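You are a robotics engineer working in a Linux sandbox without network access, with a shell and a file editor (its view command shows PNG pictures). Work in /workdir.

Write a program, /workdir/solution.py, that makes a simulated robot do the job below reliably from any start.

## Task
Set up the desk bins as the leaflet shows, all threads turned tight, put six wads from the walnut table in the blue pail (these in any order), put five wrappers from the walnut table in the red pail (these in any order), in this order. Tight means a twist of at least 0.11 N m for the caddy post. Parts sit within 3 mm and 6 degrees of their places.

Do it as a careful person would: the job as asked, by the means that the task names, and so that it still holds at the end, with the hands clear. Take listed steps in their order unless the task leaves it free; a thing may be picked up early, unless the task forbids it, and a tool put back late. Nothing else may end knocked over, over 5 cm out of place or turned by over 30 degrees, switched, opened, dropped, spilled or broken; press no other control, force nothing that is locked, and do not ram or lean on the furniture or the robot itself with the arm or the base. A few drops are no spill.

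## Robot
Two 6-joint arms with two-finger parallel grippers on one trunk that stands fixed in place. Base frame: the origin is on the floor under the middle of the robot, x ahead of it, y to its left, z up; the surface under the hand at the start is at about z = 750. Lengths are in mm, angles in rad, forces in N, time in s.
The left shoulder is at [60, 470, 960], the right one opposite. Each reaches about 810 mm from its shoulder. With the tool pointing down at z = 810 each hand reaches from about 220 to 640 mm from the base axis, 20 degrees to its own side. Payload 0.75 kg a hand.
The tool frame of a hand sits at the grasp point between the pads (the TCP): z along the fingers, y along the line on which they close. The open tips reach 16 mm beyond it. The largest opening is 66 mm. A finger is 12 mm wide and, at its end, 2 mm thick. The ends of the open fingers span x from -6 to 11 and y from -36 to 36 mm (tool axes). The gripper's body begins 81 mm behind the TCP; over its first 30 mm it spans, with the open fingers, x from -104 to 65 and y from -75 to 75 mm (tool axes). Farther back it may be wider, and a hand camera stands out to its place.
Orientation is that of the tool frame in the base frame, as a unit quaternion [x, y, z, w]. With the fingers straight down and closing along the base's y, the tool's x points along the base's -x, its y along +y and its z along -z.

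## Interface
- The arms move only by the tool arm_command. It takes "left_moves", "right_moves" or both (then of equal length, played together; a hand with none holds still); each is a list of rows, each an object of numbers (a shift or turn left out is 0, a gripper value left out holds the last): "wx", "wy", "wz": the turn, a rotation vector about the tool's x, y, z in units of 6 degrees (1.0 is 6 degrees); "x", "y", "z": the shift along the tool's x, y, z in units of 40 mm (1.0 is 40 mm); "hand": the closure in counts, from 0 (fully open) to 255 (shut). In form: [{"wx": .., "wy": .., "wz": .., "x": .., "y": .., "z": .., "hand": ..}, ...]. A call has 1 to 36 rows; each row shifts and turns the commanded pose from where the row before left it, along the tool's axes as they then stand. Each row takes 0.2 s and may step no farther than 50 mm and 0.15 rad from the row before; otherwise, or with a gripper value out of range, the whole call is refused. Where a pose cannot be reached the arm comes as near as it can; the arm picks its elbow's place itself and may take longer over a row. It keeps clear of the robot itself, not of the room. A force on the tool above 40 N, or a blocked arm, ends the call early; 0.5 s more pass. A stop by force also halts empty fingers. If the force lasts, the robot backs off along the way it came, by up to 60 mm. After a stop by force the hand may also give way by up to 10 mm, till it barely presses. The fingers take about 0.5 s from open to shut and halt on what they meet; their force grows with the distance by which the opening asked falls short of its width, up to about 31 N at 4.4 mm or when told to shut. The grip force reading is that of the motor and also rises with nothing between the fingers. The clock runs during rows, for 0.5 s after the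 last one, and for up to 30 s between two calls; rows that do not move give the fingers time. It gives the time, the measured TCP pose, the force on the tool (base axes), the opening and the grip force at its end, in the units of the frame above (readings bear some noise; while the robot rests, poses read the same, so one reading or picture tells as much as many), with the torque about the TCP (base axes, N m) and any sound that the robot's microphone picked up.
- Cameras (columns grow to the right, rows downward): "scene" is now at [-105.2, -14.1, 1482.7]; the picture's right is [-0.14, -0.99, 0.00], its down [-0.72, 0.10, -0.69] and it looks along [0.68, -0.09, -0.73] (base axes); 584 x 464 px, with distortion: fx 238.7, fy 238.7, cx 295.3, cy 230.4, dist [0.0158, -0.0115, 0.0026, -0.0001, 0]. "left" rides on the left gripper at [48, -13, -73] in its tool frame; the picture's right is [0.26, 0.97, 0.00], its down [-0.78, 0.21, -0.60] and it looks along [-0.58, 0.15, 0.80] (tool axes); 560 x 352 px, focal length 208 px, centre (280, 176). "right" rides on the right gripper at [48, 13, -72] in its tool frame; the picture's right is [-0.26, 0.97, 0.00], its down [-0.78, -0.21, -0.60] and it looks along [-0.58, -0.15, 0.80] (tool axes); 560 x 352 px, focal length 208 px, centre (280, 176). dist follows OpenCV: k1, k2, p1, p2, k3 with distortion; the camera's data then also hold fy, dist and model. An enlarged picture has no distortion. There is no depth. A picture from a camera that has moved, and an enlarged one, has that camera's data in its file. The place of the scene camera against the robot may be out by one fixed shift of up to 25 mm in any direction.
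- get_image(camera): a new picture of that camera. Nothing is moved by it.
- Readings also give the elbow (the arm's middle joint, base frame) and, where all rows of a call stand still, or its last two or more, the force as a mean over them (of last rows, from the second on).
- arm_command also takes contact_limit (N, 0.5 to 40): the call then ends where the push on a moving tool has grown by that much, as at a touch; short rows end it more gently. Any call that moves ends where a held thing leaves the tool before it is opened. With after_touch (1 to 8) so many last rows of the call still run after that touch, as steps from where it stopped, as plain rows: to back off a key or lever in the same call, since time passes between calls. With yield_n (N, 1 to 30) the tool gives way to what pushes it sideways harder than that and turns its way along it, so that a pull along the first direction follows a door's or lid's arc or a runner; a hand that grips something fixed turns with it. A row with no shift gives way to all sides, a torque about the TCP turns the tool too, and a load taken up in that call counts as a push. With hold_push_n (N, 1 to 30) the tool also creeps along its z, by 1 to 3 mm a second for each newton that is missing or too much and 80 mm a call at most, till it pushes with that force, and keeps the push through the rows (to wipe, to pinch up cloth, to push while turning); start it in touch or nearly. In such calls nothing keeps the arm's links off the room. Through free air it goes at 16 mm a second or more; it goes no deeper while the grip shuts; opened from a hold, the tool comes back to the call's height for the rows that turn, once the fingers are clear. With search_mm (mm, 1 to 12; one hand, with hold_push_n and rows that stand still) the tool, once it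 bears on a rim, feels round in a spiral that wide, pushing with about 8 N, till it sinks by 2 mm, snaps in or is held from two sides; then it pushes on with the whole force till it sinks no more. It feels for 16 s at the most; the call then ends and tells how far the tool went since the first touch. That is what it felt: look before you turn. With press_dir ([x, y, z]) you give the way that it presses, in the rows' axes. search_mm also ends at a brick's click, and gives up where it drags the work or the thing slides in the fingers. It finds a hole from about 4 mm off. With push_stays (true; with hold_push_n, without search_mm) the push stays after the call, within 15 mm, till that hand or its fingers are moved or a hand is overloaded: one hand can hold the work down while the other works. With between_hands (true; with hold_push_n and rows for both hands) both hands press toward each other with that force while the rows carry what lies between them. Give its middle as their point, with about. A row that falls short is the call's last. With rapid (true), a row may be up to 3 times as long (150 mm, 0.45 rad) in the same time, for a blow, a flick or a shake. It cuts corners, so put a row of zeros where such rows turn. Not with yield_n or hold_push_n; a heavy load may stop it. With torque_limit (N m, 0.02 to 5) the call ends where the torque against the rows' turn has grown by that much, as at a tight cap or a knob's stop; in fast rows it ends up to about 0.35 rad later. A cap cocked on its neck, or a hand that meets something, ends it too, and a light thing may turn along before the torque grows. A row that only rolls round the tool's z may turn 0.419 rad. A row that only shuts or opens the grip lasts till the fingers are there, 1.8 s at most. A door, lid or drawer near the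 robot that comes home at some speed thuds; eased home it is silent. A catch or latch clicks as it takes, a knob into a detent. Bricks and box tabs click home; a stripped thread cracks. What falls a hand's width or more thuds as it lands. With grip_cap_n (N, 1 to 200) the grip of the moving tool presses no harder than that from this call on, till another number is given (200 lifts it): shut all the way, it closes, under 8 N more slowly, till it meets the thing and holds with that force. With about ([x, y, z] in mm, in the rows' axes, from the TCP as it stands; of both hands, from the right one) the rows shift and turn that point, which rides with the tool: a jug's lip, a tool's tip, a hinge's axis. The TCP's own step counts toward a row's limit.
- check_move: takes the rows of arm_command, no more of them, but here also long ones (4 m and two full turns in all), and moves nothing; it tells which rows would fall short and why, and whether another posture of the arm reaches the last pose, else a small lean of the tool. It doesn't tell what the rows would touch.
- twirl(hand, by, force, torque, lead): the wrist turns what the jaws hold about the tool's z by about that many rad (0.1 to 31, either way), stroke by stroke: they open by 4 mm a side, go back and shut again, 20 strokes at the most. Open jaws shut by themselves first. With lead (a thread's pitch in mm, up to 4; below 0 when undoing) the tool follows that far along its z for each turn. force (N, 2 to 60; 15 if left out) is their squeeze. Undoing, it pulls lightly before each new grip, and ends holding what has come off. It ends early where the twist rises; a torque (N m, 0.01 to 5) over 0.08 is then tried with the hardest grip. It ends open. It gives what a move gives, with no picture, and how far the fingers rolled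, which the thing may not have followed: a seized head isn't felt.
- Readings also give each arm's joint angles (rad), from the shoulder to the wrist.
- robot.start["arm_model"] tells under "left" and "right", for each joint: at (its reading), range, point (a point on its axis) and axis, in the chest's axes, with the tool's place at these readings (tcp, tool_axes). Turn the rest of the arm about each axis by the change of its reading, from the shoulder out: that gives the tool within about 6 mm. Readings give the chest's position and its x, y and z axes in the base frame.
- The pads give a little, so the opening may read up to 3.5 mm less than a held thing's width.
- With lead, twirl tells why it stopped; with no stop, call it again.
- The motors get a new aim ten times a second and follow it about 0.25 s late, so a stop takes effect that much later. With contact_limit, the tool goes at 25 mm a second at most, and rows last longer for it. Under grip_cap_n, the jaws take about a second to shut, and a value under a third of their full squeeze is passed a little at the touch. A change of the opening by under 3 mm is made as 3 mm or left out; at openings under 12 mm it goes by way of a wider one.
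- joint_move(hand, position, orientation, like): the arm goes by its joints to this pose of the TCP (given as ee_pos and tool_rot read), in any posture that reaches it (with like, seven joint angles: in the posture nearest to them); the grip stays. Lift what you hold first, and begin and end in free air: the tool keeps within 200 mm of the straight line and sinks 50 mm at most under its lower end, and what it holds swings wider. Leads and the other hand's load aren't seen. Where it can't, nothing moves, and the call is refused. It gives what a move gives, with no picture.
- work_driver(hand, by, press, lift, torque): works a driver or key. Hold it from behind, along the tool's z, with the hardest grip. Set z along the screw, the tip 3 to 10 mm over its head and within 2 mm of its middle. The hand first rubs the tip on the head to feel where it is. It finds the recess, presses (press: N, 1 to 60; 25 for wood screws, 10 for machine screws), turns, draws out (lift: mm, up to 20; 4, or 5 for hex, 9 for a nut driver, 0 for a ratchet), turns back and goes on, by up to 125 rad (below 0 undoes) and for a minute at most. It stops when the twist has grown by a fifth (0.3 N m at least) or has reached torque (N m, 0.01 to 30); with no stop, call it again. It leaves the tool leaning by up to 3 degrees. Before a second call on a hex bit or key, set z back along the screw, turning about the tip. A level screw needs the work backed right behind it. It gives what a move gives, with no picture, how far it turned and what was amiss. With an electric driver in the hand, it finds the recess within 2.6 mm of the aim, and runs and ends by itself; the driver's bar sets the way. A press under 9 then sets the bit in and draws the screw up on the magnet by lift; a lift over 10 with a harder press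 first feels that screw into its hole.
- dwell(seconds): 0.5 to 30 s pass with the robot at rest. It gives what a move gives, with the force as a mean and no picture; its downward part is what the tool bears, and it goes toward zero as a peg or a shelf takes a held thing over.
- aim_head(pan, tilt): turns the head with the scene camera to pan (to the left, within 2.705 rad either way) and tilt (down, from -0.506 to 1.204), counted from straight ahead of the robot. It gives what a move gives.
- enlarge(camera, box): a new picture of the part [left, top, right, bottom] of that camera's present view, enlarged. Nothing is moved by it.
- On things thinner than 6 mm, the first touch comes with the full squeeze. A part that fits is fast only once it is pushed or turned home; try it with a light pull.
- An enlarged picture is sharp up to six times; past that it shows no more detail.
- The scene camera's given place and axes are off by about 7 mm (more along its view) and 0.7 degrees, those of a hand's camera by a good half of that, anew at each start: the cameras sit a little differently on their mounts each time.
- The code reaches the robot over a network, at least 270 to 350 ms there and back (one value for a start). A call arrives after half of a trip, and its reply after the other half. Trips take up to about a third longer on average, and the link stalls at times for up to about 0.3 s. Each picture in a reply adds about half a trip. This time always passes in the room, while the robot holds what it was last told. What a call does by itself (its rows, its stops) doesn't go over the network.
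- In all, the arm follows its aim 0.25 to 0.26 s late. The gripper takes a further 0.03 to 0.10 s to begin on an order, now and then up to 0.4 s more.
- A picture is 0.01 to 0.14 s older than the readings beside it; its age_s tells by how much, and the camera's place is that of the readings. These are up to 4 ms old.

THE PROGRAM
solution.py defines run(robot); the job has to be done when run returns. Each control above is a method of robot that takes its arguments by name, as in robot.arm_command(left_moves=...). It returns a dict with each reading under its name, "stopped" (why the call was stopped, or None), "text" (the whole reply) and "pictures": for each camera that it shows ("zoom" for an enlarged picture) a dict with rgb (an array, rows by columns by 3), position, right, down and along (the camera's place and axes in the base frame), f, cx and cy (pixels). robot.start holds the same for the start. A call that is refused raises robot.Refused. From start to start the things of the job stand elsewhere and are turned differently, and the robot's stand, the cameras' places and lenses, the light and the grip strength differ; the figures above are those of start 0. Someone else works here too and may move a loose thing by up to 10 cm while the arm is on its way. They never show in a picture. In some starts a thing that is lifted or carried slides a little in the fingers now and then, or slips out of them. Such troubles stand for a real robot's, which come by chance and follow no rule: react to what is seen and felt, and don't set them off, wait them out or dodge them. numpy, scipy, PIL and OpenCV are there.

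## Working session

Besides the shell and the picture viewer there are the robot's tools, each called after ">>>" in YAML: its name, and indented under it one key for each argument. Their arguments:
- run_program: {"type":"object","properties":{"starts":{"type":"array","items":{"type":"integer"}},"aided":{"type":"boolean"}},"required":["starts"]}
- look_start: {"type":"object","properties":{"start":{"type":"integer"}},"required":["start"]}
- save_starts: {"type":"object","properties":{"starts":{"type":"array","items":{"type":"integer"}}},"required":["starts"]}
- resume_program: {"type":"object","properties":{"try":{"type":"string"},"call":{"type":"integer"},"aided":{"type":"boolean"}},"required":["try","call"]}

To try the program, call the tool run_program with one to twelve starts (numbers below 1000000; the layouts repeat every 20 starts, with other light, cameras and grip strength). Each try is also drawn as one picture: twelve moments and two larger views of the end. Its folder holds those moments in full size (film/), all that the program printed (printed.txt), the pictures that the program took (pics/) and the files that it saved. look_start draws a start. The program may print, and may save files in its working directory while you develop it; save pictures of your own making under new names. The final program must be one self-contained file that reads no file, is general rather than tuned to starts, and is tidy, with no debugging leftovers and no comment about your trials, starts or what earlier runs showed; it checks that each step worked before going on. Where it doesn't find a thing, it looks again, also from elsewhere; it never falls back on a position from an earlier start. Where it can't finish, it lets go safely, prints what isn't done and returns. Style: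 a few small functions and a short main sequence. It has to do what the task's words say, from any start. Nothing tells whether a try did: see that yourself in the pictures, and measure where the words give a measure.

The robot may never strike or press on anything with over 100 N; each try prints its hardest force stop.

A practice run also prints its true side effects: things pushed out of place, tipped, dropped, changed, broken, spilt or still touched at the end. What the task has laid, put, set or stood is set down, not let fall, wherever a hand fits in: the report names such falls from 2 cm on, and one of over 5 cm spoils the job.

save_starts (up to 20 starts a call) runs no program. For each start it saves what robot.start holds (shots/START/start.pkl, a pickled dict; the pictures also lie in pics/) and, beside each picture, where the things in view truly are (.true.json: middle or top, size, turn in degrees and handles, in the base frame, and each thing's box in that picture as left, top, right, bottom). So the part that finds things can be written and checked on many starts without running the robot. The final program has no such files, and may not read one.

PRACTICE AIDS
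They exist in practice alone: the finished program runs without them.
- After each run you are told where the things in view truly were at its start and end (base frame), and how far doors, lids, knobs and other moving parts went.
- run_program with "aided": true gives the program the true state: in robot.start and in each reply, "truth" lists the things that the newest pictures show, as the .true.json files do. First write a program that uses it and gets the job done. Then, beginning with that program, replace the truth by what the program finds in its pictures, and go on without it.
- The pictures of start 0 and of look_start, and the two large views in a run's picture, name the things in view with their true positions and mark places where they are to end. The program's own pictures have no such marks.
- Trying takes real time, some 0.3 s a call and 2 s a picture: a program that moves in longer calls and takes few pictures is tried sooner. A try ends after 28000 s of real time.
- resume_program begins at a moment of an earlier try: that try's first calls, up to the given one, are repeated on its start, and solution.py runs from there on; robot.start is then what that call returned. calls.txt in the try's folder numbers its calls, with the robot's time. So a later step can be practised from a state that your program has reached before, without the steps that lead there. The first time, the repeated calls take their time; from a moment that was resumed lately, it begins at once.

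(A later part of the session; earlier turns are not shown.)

```bash
cd /workdir && wc -l src/* dev/* && cat src/10_geometry.py src/20_shapes.py
```

```text
    103 src/10_geometry.py
     91 src/20_shapes.py
    271 src/30_vision.py
    231 src/40_arm.py
    101 src/50_bench.py
    149 src/60_routes.py
    228 src/70_handling.py
     92 src/75_caddy.py
     25 src/80_steps.py
     28 src/90_main.py
     39 dev/an1.py
     30 dev/an2.py
     70 dev/base.py
     10 dev/build.py
    929 dev/cal_005_start13.pkl
    948 dev/cal_005_start9.pkl
      4 dev/cams009.pkl
     50 dev/e1.py
     30 dev/e2.py
     34 dev/e3.py
     15 dev/e4.py
     23 dev/e5.py
     14 dev/e6.py
     82 dev/fitcaddy.py
     46 dev/fitfinger.py
     22 dev/kin.py
    329 dev/layouts.pkl
     18 dev/lib.py
      2 dev/m1.py
      9 dev/mklay.py
     37 dev/mock.py
     17 dev/mont.py
     81 dev/sight005.pkl
     22 dev/t1.py
     64 dev/t2.py
     28 dev/t3.py
     19 dev/t4.py
     20 dev/t5.py
     18 dev/t6.py
     13 dev/t7.py
     99 dev/tail.py
      3 dev/tr.sh
     55 dev/vt.py
     11 dev/x1.py
     19 dev/x2.py
   4529 total
"""Assembles the desk bins after their leaflet, then sorts the litter into them.

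Lengths are in mm and angles in rad. Poses are 4x4 matrices in the base frame, with the table at
z = TABLE. The scene camera and both arms are first calibrated on the caddy, whose shape is known.
"""
import contextlib
import itertools
from dataclasses import dataclass, replace

import cv2
import numpy as np
from scipy.optimize import least_squares
from scipy.spatial.transform import Rotation

TABLE = 750.0
DEG = np.pi / 180
X, Y, Z = 0, 1, 2
inverse = np.linalg.inv


class Trouble(Exception):
    """A step has not worked."""


# ---------------------------------------------------------------- geometry

def unit(vectors):
    return vectors / (np.linalg.norm(vectors, axis=-1, keepdims=True) + 1e-12)


def wrap(angle):
    return (angle + np.pi) % (2 * np.pi) - np.pi


def slide(x=0.0, y=0.0, z=0.0):
    """A shift; arrays give a stack of poses."""
    shift = np.stack(np.broadcast_arrays(x, y, z), -1)
    pose = np.tile(np.eye(4), shift.shape[:-1] + (1, 1))
    pose[..., :3, 3] = shift
    return pose


def spin(axis, angle):
    """A turn about X, Y or Z; an array gives a stack of poses."""
    i, j = (axis + 1) % 3, (axis + 2) % 3
    pose = np.tile(np.eye(4), np.shape(angle) + (1, 1))
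    pose[..., i, i] = pose[..., j, j] = np.cos(angle)
    pose[..., j, i] = np.sin(angle)
    pose[..., i, j] = -np.sin(angle)
    return pose


def frame(origin, axes):
    pose = slide(*origin)
    pose[:3, :3] = Rotation.from_matrix(axes).as_matrix()
    return pose


def nudged(pose, change):
    """The pose shifted by change[:3] and turned about its origin by the rotation vector change[3:]."""
    return frame(pose[:3, 3] + change[:3], Rotation.from_rotvec(change[3:]).as_matrix() @ pose[:3, :3])


def change_between(start, end):
    turn = Rotation.from_matrix(end[..., :3, :3] @ np.swapaxes(start[..., :3, :3], -1, -2))
    return np.concatenate([end[..., :3, 3] - start[..., :3, 3], turn.as_rotvec()], -1)


def apply(pose, points):
    return np.asarray(points, float) @ np.swapaxes(pose[..., :3, :3], -1, -2) + (
        pose[:3, 3] if pose.ndim == 2 else pose[..., None, :3, 3])


def on_table(x, y, yaw=0.0, lift=0.0):
    return slide(x, y, TABLE + lift) @ spin(Z, yaw)


def yaw_of(pose):
    return np.arctan2(pose[1, 0], pose[0, 0])


def tilt_of(pose):
    return np.arccos(np.clip(pose[2, 2], -1, 1))


def distance(a, b):
    return np.linalg.norm(a[..., :2, 3] - b[..., :2, 3], axis=-1)


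def circle(radius, z, x=0.0, y=0.0, count=72):
    angle = np.linspace(0, 2 * np.pi, count, endpoint=False)
    return np.stack([x + radius * np.cos(angle), y + radius * np.sin(angle), np.full(count, z)], 1)


def lathe(*profile, x=0.0, y=0.0):
    return np.vstack([circle(radius, z, x, y) for radius, z in profile])


def block(*axes):
    """All points that take one value from each axis."""
    return np.array(list(itertools.product(*axes)), float)


# ---------------------------------------------------------------- the parts of the kit

@dataclass(eq=False)
class Piece:
    """A convex piece of one colour, given by its corners; one in a recess is seen through a window."""
    colour: str
    corners: np.ndarray
    window: np.ndarray = None
    hole: bool = False


@dataclass(eq=False)
class Part:
    """Its frame lies in the middle of its foot, with z up and -y to its front.

    Tubes (x, y, middle radius, half thickness, bottom, top) are the room that a hand has to leave it.
    The lowest mm of it, up to sunk, may be hidden by what it stands in.
    """
    name: str
    pieces: list
    tubes: list
    radius: float
    height: float
    sunk: float = 0.0
    yaws: tuple = (0.0,)

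    @property
    def colour(self):
        return self.pieces[0].colour

    @property
    def corners(self):
        return np.vstack([piece.corners for piece in self.pieces])


WELL_X, WELL_Y, SLOT_Y, PLATE = 80.0, 14.0, -62.5, 8.0


def caddy_pieces():
    pieces = [Piece('grey', np.vstack([lathe((14.8, 0), (14.8, 7.8), x=x, y=y) for x in (-135, 135) for y in (-58.8, 58.8)]))]
    for colour, x in (('blue', -WELL_X), ('red', WELL_X)):
        pieces.append(Piece('grey', lathe((56.8, PLATE), (56.8, 30), x=x, y=WELL_Y)))
        pieces.append(Piece('grey', block((x - 40, x + 40), (SLOT_Y - 6.5, SLOT_Y + 6.5), (PLATE, 21.5))))
        pieces.append(Piece(colour, circle(30, PLATE + 0.4, x, WELL_Y), window=circle(51, 30, x, WELL_Y)))
    return pieces


def caddy_tubes():
    tubes = [(x, y, 0, 42, 0, PLATE) for x in (-112, -56, 0, 56, 112) for y in (-36, 36)] + [(0, WELL_Y, 0, 5, 0, 30)]
    for x in (-WELL_X, WELL_X):
        tubes += [(x, WELL_Y, 54.5, 2.5, 0, 30)] + [(x + along, SLOT_Y, 0, 8, 0, 22) for along in (-33, -16, 0, 16, 33)]
    return tubes


def pail(colour):
    tubes = [(0, 0, 50.5, 2, 0, 45), (0, 0, 53.5, 2, 45, 85), (0, 0, 56.2, 1.8, 85, 120)]
    return Part(f'{colour} pail', [Piece(colour, lathe((46, 0), (49, 2.7), (58, 120)))], tubes, 58, 120)


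def ring(colour):
    pieces = [Piece(colour, lathe((62.8, 0), (62.8, 10.3), (61, 15.5))),
              Piece(colour, circle(52.4, 15), window=circle(58, 0), hole=True)]
    return Part(f'{colour} ring', pieces, [(0, 0, 57.7, 5.3, 0, 16)], 63, 16)


def sign(colour):
    return Part(f'{colour} sign', [Piece(colour, block((-34.8, 34.8), (-2, 2), (0, 41.8)))],
                [(x, 0, 0, 4, 0, 42) for x in np.linspace(-31, 31, 7)], 35, 42, 22, tuple(np.arange(-180, 0, 10) * DEG))


def scrap(name):
    """A piece of litter; its x is its long way."""
    length, width, height = (45, 36, 26) if name == 'wad' else (66, 40, 20)
    tubes = [(x * (length - width) / 2, 0, 0, width / 2, 0, height) for x in (-1, 1)]
    corners = block((-length / 2, length / 2), (-width / 2, width / 2), (0, height))
    return Part(name, [Piece('any', corners)], tubes, length / 2 + 3, height)


CADDY = Part('caddy', caddy_pieces(), caddy_tubes(), 165, 30)
POST = Part('post', [Piece('grey', lathe((11.2, 0), (11.2, 139))), Piece('grey', lathe((6, 139), (6, 151)))],
            [(0, 0, 0, 11.5, 0, 152)], 12, 152, 50)
KNOB = Part('knob', [Piece('orange', lathe((20, 18), (20, 27), (19, 29.3), (14, 32), (4, 34))),
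                     Piece('orange', lathe((14, 0), (14, 18)))], [(0, 0, 0, 14, 0, 18), (0, 0, 0, 20, 18, 34)], 20, 34)
BLUE_PAIL, RED_PAIL = pail('blue'), pail('red')
YELLOW_RING, GREEN_RING = ring('yellow'), ring('green')
BLUE_SIGN, RED_SIGN = sign('blue'), sign('red')
RACK = Part('rack', [Piece('any', block((-52, 52), (-52, 58), (0, 20)))],
            [(x, y, 0, 30, 0, 20) for x in (-24, 24) for y in (-24, 28)], 75, 20)
RACK_FLOOR = 8.0
```

```bash
cd /workdir && cat src/30_vision.py
```

```text
# ---------------------------------------------------------------- seeing

HUES = {'red': (-5, 14, 0.42), 'orange': (25, 11, 0.58), 'yellow': (54, 16, 0.35),
        'green': (130, 35, 0.25), 'blue': (217, 18, 0.45)}  # hue, its spread, least saturation
ON_TABLE = np.array([30, 30, 0.01, 1e-5, 1e-5, 0.3])  # how far a pose may differ from its guess
FREE = np.array([30, 30, 30, 0.3, 0.3, 0.3])


class View:
    """A picture and the pose of its camera; hidden marks the pixels that show the robot's fingers."""

    def __init__(self, picture, pose):
        self.rgb = cv2.GaussianBlur(picture['rgb'].astype(np.float32), (0, 0), 0.9)
        self.hsv = cv2.cvtColor(self.rgb, cv2.COLOR_RGB2HSV)
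        self.f, self.centre, self.pose = picture['f'], np.array([picture['cx'], picture['cy']]) - 0.5, pose
        self.hidden = np.zeros(self.rgb.shape[:2], np.uint8)
        self.masks = {}

    def project(self, points):
        local = (points - self.pose[:3, 3]) @ self.pose[:3, :3]
        return self.centre + self.f * local[..., :2] / np.maximum(local[..., 2:], 5)

    def at_height(self, pixels, z):
        ray = np.insert((np.asarray(pixels) - self.centre) / self.f, 2, 1, axis=-1) @ self.pose[:3, :3].T
        return self.pose[:3, 3] + ray * (z - self.pose[2, 3]) / np.minimum(ray[..., 2:], -0.05)

    def scale(self, points):
        """Pixels to the mm."""
        return self.f / np.maximum((points - self.pose[:3, 3]) @ self.pose[:3, 2], 5)

    def mask(self, colour):
        if colour not in self.masks:
            hue, saturation, value = cv2.split(self.hsv)
            if colour == 'any':
                mask = value >= 0
            elif colour == 'grey':
                mask = (saturation < 0.42) & (self.rgb[..., 0] - self.rgb[..., 2] < 0.08 * value + 1)
            else:
                middle, spread, least = HUES[colour]
                mask = (abs((hue - middle + 180) % 360 - 180) < spread) & (saturation > least) & (value > 14)
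            self.masks[colour] = (mask & (self.hidden == 0)).astype(np.uint8)
        return self.masks[colour]

    def cover(self, points, image=None, value=1):
        """Paints the convex hull of the points."""
        image = np.zeros_like(self.hidden) if image is None else image
        hull = cv2.convexHull(np.clip(self.project(points) * 16, -1e6, 1e6).round().astype(np.int32))
        return cv2.fillConvexPoly(image, hull, value, shift=4)

    def silhouette(self, part, pose, colour=None, above=0):
        image = np.zeros_like(self.hidden)
        for piece in part.pieces:
            area = self.cover(apply(pose, np.maximum(piece.corners, [-np.inf, -np.inf, above])))
            if piece.window is not None:
                area &= self.cover(apply(pose, piece.window))
            image[area > 0] = not piece.hole and colour in (None, piece.colour)
        return image


def sample(image, pixels, outside=0):
    pixels = pixels.astype(np.float32)
    return cv2.remap(image, pixels[..., 0], pixels[..., 1], cv2.INTER_LINEAR, borderValue=outside)


def depth_in(hull, pixels):
    """How far the pixels lie inside a convex polygon."""
    along = unit(np.roll(hull, -1, 0) - hull)
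    inward = np.stack([-along[:, 1], along[:, 0]], 1)
    return (pixels @ inward.T - (hull * inward).sum(1)).min(1)


def hull_of(view, points):
    pixels = view.project(points)
    order = cv2.convexHull(pixels.astype(np.float32), returnPoints=False)[:, 0]
    return order, pixels[order]


def outline(view, part, pose):
    """For each piece: its colour, the points on its visible outline and their outward normals in the picture."""
    hulls = {piece: hull_of(view, apply(pose, piece.corners)) for piece in part.pieces}
    for piece, (order, hull) in hulls.items():
        steps = np.roll(hull, -1, 0) - hull
        ends = np.cumsum(np.linalg.norm(steps, axis=1))
        places = np.interp(np.linspace(0, ends[-1], int(np.clip(ends[-1] / 5, 24, 160)), endpoint=False),
                           np.r_[0, ends], np.arange(len(ends) + 1))
        side = places.astype(int)
        corners = piece.corners[order]
        points = corners[side] + (np.roll(corners, -1, 0) - corners)[side] * (places - side)[:, None]
        normals = unit(np.stack([steps[side, 1], -steps[side, 0]], 1))
        pixels = view.project(apply(pose, points))
        seen = points[:, 2] >= part.sunk
        if piece.window is not None:
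            seen &= depth_in(hull_of(view, apply(pose, piece.window))[1], pixels) > 2
        else:
            for other, (_, cover) in hulls.items():
                if other is not piece and other.window is None:
                    seen &= depth_in(cover, pixels) < -1
        if seen.any():
            yield piece.colour, points[seen], normals[seen] * (-1 if piece.hole else 1)


def find_edges(view, colour, pixels, normals, reach):
    """Seeks the edge of a colour along each normal; gives where it is, whether it was found, and whether it is in view."""
    offsets = np.arange(-reach - 3, reach + 3.1, 0.5)
    line = pixels[:, None] + normals[:, None] * offsets[:, None]
    across = 1.5 * np.stack([-normals[:, 1], normals[:, 0]], 1)[:, None]
    rgb = sum(sample(view.rgb, line + k * across) for k in (-1, 0, 1)) / 3
    slope = np.linalg.norm(rgb[:, 7:-5] - rgb[:, 5:-7], axis=2)
    inside = sample(view.mask(colour).astype(np.float32), line)
    free = sample((view.hidden == 0).astype(np.float32), line) > 0.99
    free = free[:, :-12] & free[:, 12:] & free[:, 6:-6]
    offsets = offsets[6:-6]
    score = slope * inside[:, :-12] * (1 - 0.8 * inside[:, 12:]) * free * np.exp(-0.5 * (offsets / reach) ** 2)
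    score = score[:, 1:-1] * (slope[:, 1:-1] >= np.maximum(slope[:, :-2], slope[:, 2:]))
    best, rows = score.argmax(1) + 1, np.arange(len(pixels))
    before, peak, after = (slope[rows, best + k] for k in (-1, 0, 1))
    offset = offsets[best] + 0.25 * (before - after) / np.minimum(before - 2 * peak + after, -1e-6)
    return pixels + normals * offset[:, None], score.max(1) > 0.5, free[:, len(offsets) // 2]


def fit(sights, guess, spread, reaches=(7, 4, 2, 1.2), edges=outline):
    """Draws the outline of a shape onto the edges in the pictures; sights are pairs of a view and the shape.

    Gives the pose and the share of the visible outline that lies on an edge.
    """
    pose, share = guess, 0.0
    for reach in reaches:
        matches, in_view = [], 0
        for view, shape in sights:
            for colour, points, normals in edges(view, shape, pose):
                placed = apply(pose, points)
                span = float(np.clip(reach * np.median(view.scale(placed)), 2, 40))
                targets, found, free = find_edges(view, colour, view.project(placed), normals, span)
                matches.append((view, points[found], normals[found], targets[found], span))
                in_view += free.sum()
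        for _ in range(4):
            normal, gradient, close = np.diag(spread ** -2.0), change_between(pose, guess) / spread ** 2, 0
            for view, points, normals, targets, span in matches:
                placed = apply(pose, points)
                pixels, scale = view.project(placed), view.scale(placed)
                miss = ((targets - pixels) * normals).sum(1)
                outward = -((pixels - view.centre) * normals).sum(1) / view.f
                pull = np.column_stack([normals, outward]) @ view.pose[:3, :3].T * scale[:, None]
                rows = np.hstack([pull, np.cross(placed - pose[:3, 3], pull)])
                weight = 0.3 / (1 + (miss / max(0.7, span / 4)) ** 2)
                normal += rows.T @ (rows * weight[:, None])
                gradient += rows.T @ (weight * miss)
                close += (abs(miss) < np.maximum(1.2, 0.7 * scale)).sum()
            pose = nudged(pose, np.linalg.solve(normal, gradient))
            share = close / max(in_view, 30)
    return pose, share


def best_shift(view, part, pose, slack):
    """Slides the part's silhouette over the mask of its colour; gives the best score and the pose there."""
    middle = apply(pose, [0, 0, part.height / 2])
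    margin = int(np.clip(5 * view.scale(middle), 2, 12))
    shape, whole = view.silhouette(part, pose, part.colour, part.sunk), view.silhouette(part, pose, part.colour)
    around = cv2.dilate(shape, np.ones((2 * margin + 1,) * 2, np.uint8))
    if shape.sum() < 20:
        return -1.0, pose
    x, y, width, height = cv2.boundingRect(around)
    around &= 1 - whole
    template = (shape / shape.sum() - 0.7 * around / max(around.sum(), 1))[y:y + height, x:x + width]
    pad = int(slack * view.scale(middle)) + 1
    mask = np.pad(view.mask(part.colour), pad)[y:y + height + 2 * pad, x:x + width + 2 * pad]
    scores = cv2.matchTemplate(mask.astype(np.float32), template.astype(np.float32), cv2.TM_CCORR)
    _, score, _, peak = cv2.minMaxLoc(scores)
    moved = view.at_height(view.project(middle) + np.array(peak) - pad, middle[2])
    return score, slide(*(moved - middle)) @ pose


def blobs(view, mask, z, least_area):
    """The middles, at height z, of the mask's patches that are at least so large (mm^2)."""
    _, _, stats, middles = cv2.connectedComponentsWithStats(mask)
    points = view.at_height(middles[1:], z)
    return points[stats[1:, cv2.CC_STAT_AREA] > least_area * view.scale(points) ** 2]


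def search(view, part, guesses, slack):
    """The best match of a part near any of the guessed poses, and its score."""
    score, pose = max((best_shift(view, part, guess, slack) for guess in guesses), key=lambda found: found[0], default=(-1, None))
    return (score, pose) if pose is None else best_shift(view, part, pose, 15)


def stitch(tiles):
    """One picture from enlarged pictures that share a camera."""
    f = tiles[0]['f']
    corners = np.array([(np.array(corner) - [tile['cx'], tile['cy']]) * f / tile['f']
                        for tile in tiles for corner in ((0, 0), tile['rgb'].shape[1::-1])])
    cx, cy = -corners.min(0)
    rgb = np.zeros((*np.ptp(corners, axis=0).astype(int)[::-1], 3), np.uint8)
    for tile in tiles:
        k = f / tile['f']
        warp = np.array([[k, 0, cx - 0.5 - k * (tile['cx'] - 0.5)], [0, k, cy - 0.5 - k * (tile['cy'] - 0.5)]])
        cv2.warpAffine(tile['rgb'], warp, rgb.shape[1::-1], rgb, borderMode=cv2.BORDER_TRANSPARENT)
    return dict(tiles[0], rgb=rgb, cx=cx, cy=cy)


def disc(diameter):
    return cv2.getStructuringElement(cv2.MORPH_ELLIPSE, (int(diameter) | 1,) * 2)


class TableMap:
    """A view redrawn as from straight above, at the height of the litter, without the parts that are known."""

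    def __init__(self, view, xs, ys, known, whole_table=False):
        self.eye, self.cell = view.pose[:3, 3], 1.5 if whole_table else 0.5
        grid = np.meshgrid(np.arange(*xs, self.cell), np.arange(*ys, self.cell), [TABLE + 12], indexing='ij')
        self.points = np.stack(grid, -1)[:, :, 0]
        pixels = view.project(self.points)
        blur = 0.4 * self.cell * view.scale(self.points.mean((0, 1)))
        colour = np.log(8 + sample(cv2.GaussianBlur(view.rgb, (0, 0), blur) if blur > 0.8 else view.rgb, pixels))
        covered = view.hidden | (view.hsv[..., 2] < 0.5)
        for part, pose in known.items():
            covered |= view.silhouette(part, pose)
        self.open = 1 - cv2.dilate(sample(covered, pixels, 1), self.disc(13 if whole_table else 7))
        if whole_table:
            self.open &= self.between_edges(colour)
        self.light = colour.mean(2)
        grain = abs(self.light - cv2.GaussianBlur(self.light, (0, 0), 2.5))
        self.rough = (cv2.GaussianBlur(grain, (0, 0), 2) > (0.04 if whole_table else 0.03)) & self.open
        self.yellow = sample(view.mask('yellow'), pixels)
        self.bare = self.open & (1 - cv2.morphologyEx(self.rough, cv2.MORPH_OPEN, self.disc(10)))

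    def disc(self, diameter):
        return disc(diameter / self.cell)

    def between_edges(self, colour):
        """Marks the columns between the table's left and right edge."""
        ys = self.points[0, :, 1]
        steps = np.linalg.norm(np.roll(colour, 4, 1) - np.roll(colour, -4, 1), axis=2)
        edges = ys[np.ma.median(np.ma.array(steps, mask=self.open == 0), axis=0).filled(1) > 0.13]
        return (ys > max(edges[edges < -430], default=-np.inf)) & (ys < min(edges[edges > 430], default=np.inf))

    def leaflet(self):
        """Points on the largest patterned thing at the back of the table."""
        behind = (self.points[..., 0] > 640) & (abs(self.points[..., 1]) < 470)
        _, labels, stats, _ = cv2.connectedComponentsWithStats(self.rough & behind)
        cells = labels == 1 + np.argmax(np.r_[stats[1:, cv2.CC_STAT_AREA], 0])
        return self.points[cells & (cells.sum() > 2500)][:, :2]

    def litter(self):
        """The kind and pose of each crumpled thing."""
        solid = cv2.morphologyEx(self.rough | self.yellow & self.open, cv2.MORPH_CLOSE, self.disc(8))
        count, labels = cv2.connectedComponents(cv2.morphologyEx(solid, cv2.MORPH_OPEN, self.disc(19)))
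        for label in range(1, count):
            patch = labels == label
            around = self.light[(cv2.dilate(patch.astype(np.uint8), self.disc(22)) > patch) & (self.open > 0)]
            for cells in self.split(np.argwhere(patch)):
                points, yellow, light = (layer[tuple(cells.T)] for layer in (self.points, self.yellow, self.light))
                middle = points.mean(0)
                smear = 5 * (middle - self.eye)[:2] / (middle - self.eye)[2]
                sizes, axes = np.linalg.eigh(np.cov(points[:, :2].T) - np.outer(smear, smear))
                pale = len(around) and np.percentile(light, 85) > np.median(around) + 0.05
                if len(cells) * self.cell ** 2 > 600 and sizes[1] < 28 ** 2 and (pale or yellow.mean() > 0.22):
                    yield 'wrapper' if yellow.mean() > 0.22 else 'wad', on_table(*middle[:2], np.arctan2(axes[1, 1], axes[0, 1]))

    def split(self, cells):
        """Parts a patch that is as large as two or three things."""
        count = int(len(cells) * self.cell ** 2 / 2400 + 0.4)
        if not 2 <= count <= 4:
            return [cells]
        labels = cv2.kmeans(cells.astype(np.float32), count, None, (cv2.TERM_CRITERIA_MAX_ITER, 20, 0), 3, cv2.KMEANS_PP_CENTERS)[1]
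        return [cells[labels[:, 0] == k] for k in range(count)]

    def bare_spots(self, radius):
        """Places with nothing but table for that far round."""
        room = cv2.distanceTransform(np.pad(self.bare.astype(np.uint8), 1), cv2.DIST_L2, 5)[1:-1, 1:-1] * self.cell
        return self.points[::14, ::14][room[::14, ::14] > radius][:, :2]
```

```bash
cd /workdir && cat src/40_arm.py
```

```text
# ---------------------------------------------------------------- the arms

UPPER_ARM, FOREARM, HAND = 305.9, 300.0, 199.7
LOWEST = np.array([-2.2, -1.2, 0.36, -2.4, 0.25, -2.92])
HIGHEST = np.array([2.2, 1.39, 2.6, 2.4, 2.10, 2.92])
DOWN = spin(Y, np.pi)
STICTION = np.array([0.16, 0.7, 0.4, 0.16, 0.22, 0.18]) * DEG  # how far each joint trails its command
SWAY = np.outer([-2.2, 2, -1.8, 1.6, -1.4, 1.2, -1, 0.8, -0.6, 0.4, 0], STICTION * [1, 1, -1, 1, 1, 1])
ERROR_SPREAD = np.r_[np.array([0.7, 0.7, 0.9, 2.5, 2.5, 3.5]) * DEG,  # offsets of the joints
                     12, 12, 10, 0.5 * DEG, 0.5 * DEG,  # place of the shoulder
                     0.4, 0.4, 0.8, 0.2 * DEG, 0.2 * DEG, 0.2 * DEG]  # place of the camera
FINGER = np.array([(16, -3.5, 8, 0, 2), (-20, -14, 16, 3, 18), (-47, -26, 26, 5, 28), (-80, -26, 26, 5, 28)])  # z, xs, ys
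HAND_BOXES = (((-20, 35), (-75, 75), (-115, -79)), ((35, 65), (-38, 38), (-105, -72)),
              ((-104, -20), (-38, 38), (-160, -105)), ((-38, 38), (-38, 38), (-200, -115)))


def joint_frames(angles):
    """The frames of the six joints and of the tool, seen from the shoulder."""
    frames, pose = [], np.eye(4)
    for k, (axis, length) in enumerate(zip((Z, Y, Y, Z, Y, Z), (0, UPPER_ARM, FOREARM, 0, 0, HAND))):
        frames.append(pose @ spin(axis, angles[..., k]))
        pose = frames[-1] @ slide(z=length)
    return frames + [pose]


def joint_angles(tool, least_bend=0.0):
    """The angles that give the tool this pose, seen from the shoulder; a stretched arm where it is too far."""
    x, y, z = np.moveaxis(tool[..., :3, 3] - HAND * tool[..., :3, 2], -1, 0)
    bend = np.arccos(np.clip((x * x + y * y + z * z - UPPER_ARM ** 2 - FOREARM ** 2) / (2 * UPPER_ARM * FOREARM), -1, 1))
    swing, bend = np.arctan2(y, x), np.maximum(bend, least_bend)
    lift = np.arctan2(np.hypot(x, y), z) - np.arctan2(FOREARM * np.sin(bend), UPPER_ARM + FOREARM * np.cos(bend))
    wrist = spin(Y, -lift - bend) @ spin(Z, -swing) @ tool
    return np.stack([swing, lift, bend, np.arctan2(wrist[..., 1, 2], wrist[..., 0, 2]),
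                     np.arccos(np.clip(wrist[..., 2, 2], -1, 1)), np.arctan2(wrist[..., 2, 1], -wrist[..., 2, 0])], -1)


def droop(angles):
    """How far the arm's weight pulls each joint from its command."""
    outreach = np.linalg.norm(joint_frames(angles)[-1][..., :2, 3], axis=-1)
    return (np.array([0, 0.1, 0.35, 0, 0, 0]) + np.multiply.outer(outreach, [0, 0.0019, 0, 0, 0, 0])) * DEG


def leeway(angles):
    """How far the joints are from the nearest end of their ranges."""
    return np.minimum(angles - LOWEST, HIGHEST - angles).min(-1)


def paced(aims, speed):
    """Joint angles along a path through the aims, for each row of at most so many mm."""
    aims = np.vstack([np.linspace(a, b, 2 + int(abs(b - a).max() / 0.02))[:-1] for a, b in zip(aims, aims[1:])] + [aims[-1]])
    poses = joint_frames(aims)[-1]
    steps = change_between(poses[:-1], poses[1:])
    spent = np.cumsum(np.maximum(np.linalg.norm(steps[:, :3], axis=1) / speed, np.linalg.norm(steps[:, 3:], axis=1) / 0.14))
    marks = np.linspace(0, spent[-1], 2 + int(spent[-1]))[1:]
    return np.stack([np.interp(marks, np.r_[0, spent], column) for column in aims.T], 1)


def finger_points(opening, side, depths=(16, 9, 2, -6, -14, -23, -34, -47, -63, -80)):
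    sections = np.stack([np.interp(np.negative(depths), -FINGER[:, 0], column) for column in FINGER.T], 1)
    points = np.vstack([block((left, (left + right) / 2, right), (inner, outer), (z,)) for z, left, right, inner, outer in sections])
    return (points + [0, opening / 2, 0]) * [1, side, 1]


def finger_edges(view, opening, pose):
    """The outline of the fingertips in the hand's camera; pose is that of the tool, taken about the camera."""
    lines = (((13.9, 13.7, -11), (8.85, 2.8, 14.2), 12), ((6.6, 0, 16), (-2, 0, 16), 6), ((-1.8, 0.07, 14.2), (-13.9, 3.4, -20), 12))
    for (start, end, count), side in itertools.product(lines, (1, -1)):
        points = (np.linspace(start, end, count) + [0, opening / 2, 0]) * [1, side, 1] - view.pose[:3, 3]
        along = unit(np.gradient(view.project(apply(pose, points)), axis=0))
        yield 'any', points, along @ [[0, 1], [-1, 0]]


def camera_pose(picture):
    return frame(picture['position'], np.stack([picture['right'], picture['down'], picture['along']], 1))


def zoom(robot, camera, wide, pixels, margin=8):
    """An enlarged picture that holds these pixels of the camera's wide view."""
    size = np.array(wide.rgb.shape[1::-1], float)
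    pixels = np.clip(pixels + 0.5, 0, size)
    extent = size * np.clip(((np.ptp(pixels, axis=0) + 2 * margin) / size).max(), 0.07, 1)
    corner = np.clip((pixels.min(0) + pixels.max(0) - extent) / 2, 0, size - extent)
    return robot.enlarge(camera=camera, box=[*map(float, corner), *map(float, corner + extent)])['pictures']['zoom']


class Arm:
    """Moves an arm to true poses, making up for its calibrated errors and for the friction in its joints."""

    def __init__(self, robot, side):
        self.robot, self.side, self.sign = robot, side, 1 if side == 'left' else -1
        self.shoulder = slide(60, 470 * self.sign, 960)
        self.given_mount = frame((48.1, -12.7 * self.sign, -72.7), np.transpose(
            [[0.256 * self.sign, 0.9666, 0], [-0.7755, 0.2054 * self.sign, -0.597], [-0.5772, 0.1528 * self.sign, 0.8022]]))
        self.mount = self.given_mount
        self.wide = View(robot.start['pictures'][side], self.mount)
        self.error, self.sightings = np.zeros(len(ERROR_SPREAD)), []
        self.home = joint_angles(slide(220, 50 * self.sign, 120) @ DOWN)
        self.load, self.load_pose = None, None  # the part in the hand and its pose in the tool's frame
        self.read(robot.start)
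        self.aim, self.trim = self.angles - droop(self.angles), np.zeros(6)  # the command, and what it needs beyond the droop

    def read(self, reply):
        tool = frame(reply[f'{self.side}_ee_pos'], Rotation.from_quat(reply[f'{self.side}_tool_rot']).as_matrix())
        self.angles = joint_angles(inverse(self.shoulder) @ tool)
        self.opening, self.force = reply[f'{self.side}_grip_width'], np.array(reply[f'{self.side}_contact_force'])
        return reply

    def true_frames(self, angles, error=None):
        error = self.error if error is None else error
        base = nudged(self.shoulder, np.r_[error[6:11], 0])
        return [base @ pose for pose in joint_frames(angles + error[:6])]

    def angles_for(self, pose, least_bend=0.0):
        base = nudged(self.shoulder, np.r_[self.error[6:11], 0])
        return joint_angles(inverse(base) @ pose, least_bend) - self.error[:6]

    def bearing(self, pose):
        return np.arctan2(pose[..., 1, 3] - self.shoulder[1, 3], pose[..., 0, 3] - self.shoulder[0, 3])

    @property
    def pose(self):
        return self.true_frames(self.angles)[-1]

    def command(self, rows, **options):
        return self.read(self.robot.arm_command(**{f'{self.side}_moves': rows}, **options))

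    def send(self, aims, **options):
        """Runs the command through these joint angles, one to a row; gives why it was stopped, or None."""
        poses = joint_frames(np.vstack([self.aim, aims]))[-1]
        steps = change_between(np.eye(4), inverse(poses[:-1]) @ poses[1:]) / np.repeat([40, 6 * DEG], 3)
        rows = [dict(zip(('x', 'y', 'z', 'wx', 'wy', 'wz'), map(float, step))) for step in steps]
        for first in range(0, len(rows), 36):
            reply = self.command(rows[first:first + 36], **options)
            if reply['stopped'] or 'out of reach' in reply['text']:
                self.aim = self.angles - droop(self.angles) + self.trim
                return reply['stopped'] or 'out of reach'
        self.aim = aims[-1]
        return None

    def follow(self, path, speed=40, **options):
        """Moves through a list of joint angles at so many mm a row; the command leads each joint by its friction."""
        path = np.vstack([self.angles, path])
        lead = self.trim - droop(path[1:]) + STICTION * np.tanh(np.diff(path, axis=0) / (0.1 * DEG))
        aims = np.vstack([self.aim, np.stack([path[:-1] + lead, path[1:] + lead], 1).reshape(-1, 6)])
        return self.send(paced(aims, speed), **options)

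    def line(self, start, end):
        """The joint angles along the straight line between two poses, or as near to it as the arm reaches."""
        change = change_between(start, end)
        count = 2 + int(max(np.linalg.norm(change[:3]) / 20, np.linalg.norm(change[3:]) / 0.15))
        return self.angles_for(np.array([nudged(start, change * share) for share in np.linspace(0, 1, count)]), LOWEST[2] - 0.06)

    def go(self, pose, speed=15, **options):
        return self.follow(self.line(self.pose, pose)[1:], speed, **options)

    def settle(self, pose, tolerance=0.9, tries=3):
        """Corrects the command until the tool has come to this pose; a fading sway frees the joints from their friction."""
        goal = self.angles_for(pose, LOWEST[2] - 0.06)
        for _ in range(tries):
            off = change_between(self.pose, pose)
            if max(*abs(off[:3] / [1, 1, 2]), 100 * np.linalg.norm(off[3:])) < tolerance or self.send(goal - droop(goal) + self.trim + SWAY):
                break
            self.trim = self.trim + 0.7 * (goal - self.angles)

    def relax(self):
        """Takes the command back to where the tool is, so that it presses on nothing."""
        self.send(paced(np.array([self.aim, self.angles - droop(self.angles) + self.trim]), 20))

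    def grip(self, opening, **options):
        """Opens the fingers that far; 0 shuts them on what lies between."""
        if opening == 0 or abs(opening - self.opening) > 2:
            self.command([{'hand': float(np.interp(opening, (0, 19, 35, 50, 66), (255, 180, 120, 60, 0)))}], **options)
        return self.opening

    def rest_at(self, angles):
        """Ends a move with a joint move, after which the commanded pose is known again."""
        tool = self.shoulder @ joint_frames(angles)[-1]
        with contextlib.suppress(self.robot.Refused):
            self.read(self.robot.joint_move(hand=self.side, position=tool[:3, 3].tolist(),
                                            orientation=Rotation.from_matrix(tool[:3, :3]).as_quat().tolist()))
            self.aim, self.trim = angles, np.zeros(6)

    def hide(self, view, whole_hand=False):
        """Marks where the fingers, or all of the hand, stand in a view."""
        for side in (1, -1):
            fingers = finger_points(self.opening - 1.6, side, (16, -20, -48)) * [1.1, 1.04, 1.03]
            view.cover(apply(self.pose, fingers), view.hidden)
        for box in HAND_BOXES if whole_hand else ():
            view.cover(apply(self.pose, block(*box)), view.hidden)
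        return view

    def look(self, points):
        """An enlarged view of these points from the hand's camera."""
        picture = zoom(self.robot, self.side, self.wide, self.wide.project(apply(inverse(self.pose), points)))
        self.angles = joint_angles(inverse(self.shoulder) @ camera_pose(picture) @ inverse(self.given_mount))
        return self.hide(View(picture, self.pose @ nudged(self.mount, self.error[11:])))

    def find_fingers(self):
        """Finds where the camera sits on the hand, from its pictures of the fingertips."""
        sights = []
        for opening in (36, 50, 66):
            self.grip(opening)
            picture = zoom(self.robot, self.side, self.wide, self.wide.project(block((-15, 20), (-46, 46), (-5, 16))))
            sights.append((View(picture, self.given_mount), self.opening))
        self.mount = fit_mount(sights, self.given_mount)

    def calibrate(self):
        """Fits the arm's errors to all sightings: joint angles, a landmark's pose in the camera and its true pose."""
        angles, seen, true = map(np.array, zip(*self.sightings))

        def misses(scaled):
            error = scaled * ERROR_SPREAD
            off = change_between(true, self.true_frames(angles, error)[-1] @ nudged(self.mount, error[11:]) @ seen)
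            return np.r_[(off / [0.6, 0.6, 0.8, 0.3 * DEG, 0.3 * DEG, 0.15 * DEG]).ravel(), scaled]

        self.error = least_squares(misses, self.error / ERROR_SPREAD, loss='soft_l1', f_scale=1.5).x * ERROR_SPREAD


def fit_mount(sights, mount):
    guess = slide(*mount[:3, 3])
    shifts = block(*[np.arange(-11, 11.1)] * 3)
    scores = 0
    for view, opening in sights:
        for _, points, normals in finger_edges(view, opening, guess):
            pixels = view.project(apply(guess, points[::2]) + shifts[:, None])
            step = sample(view.rgb, pixels + 4 * normals[::2]) - sample(view.rgb, pixels - 4 * normals[::2])
            scores = scores + np.minimum(np.linalg.norm(step, axis=2), 25).sum(1)
    found, share = fit(sights, slide(*shifts[scores.argmax()]) @ guess, np.repeat([3, 0.15 * DEG], 3), (1.5, 1, 0.6), finger_edges)
    return guess @ inverse(found) @ mount
```

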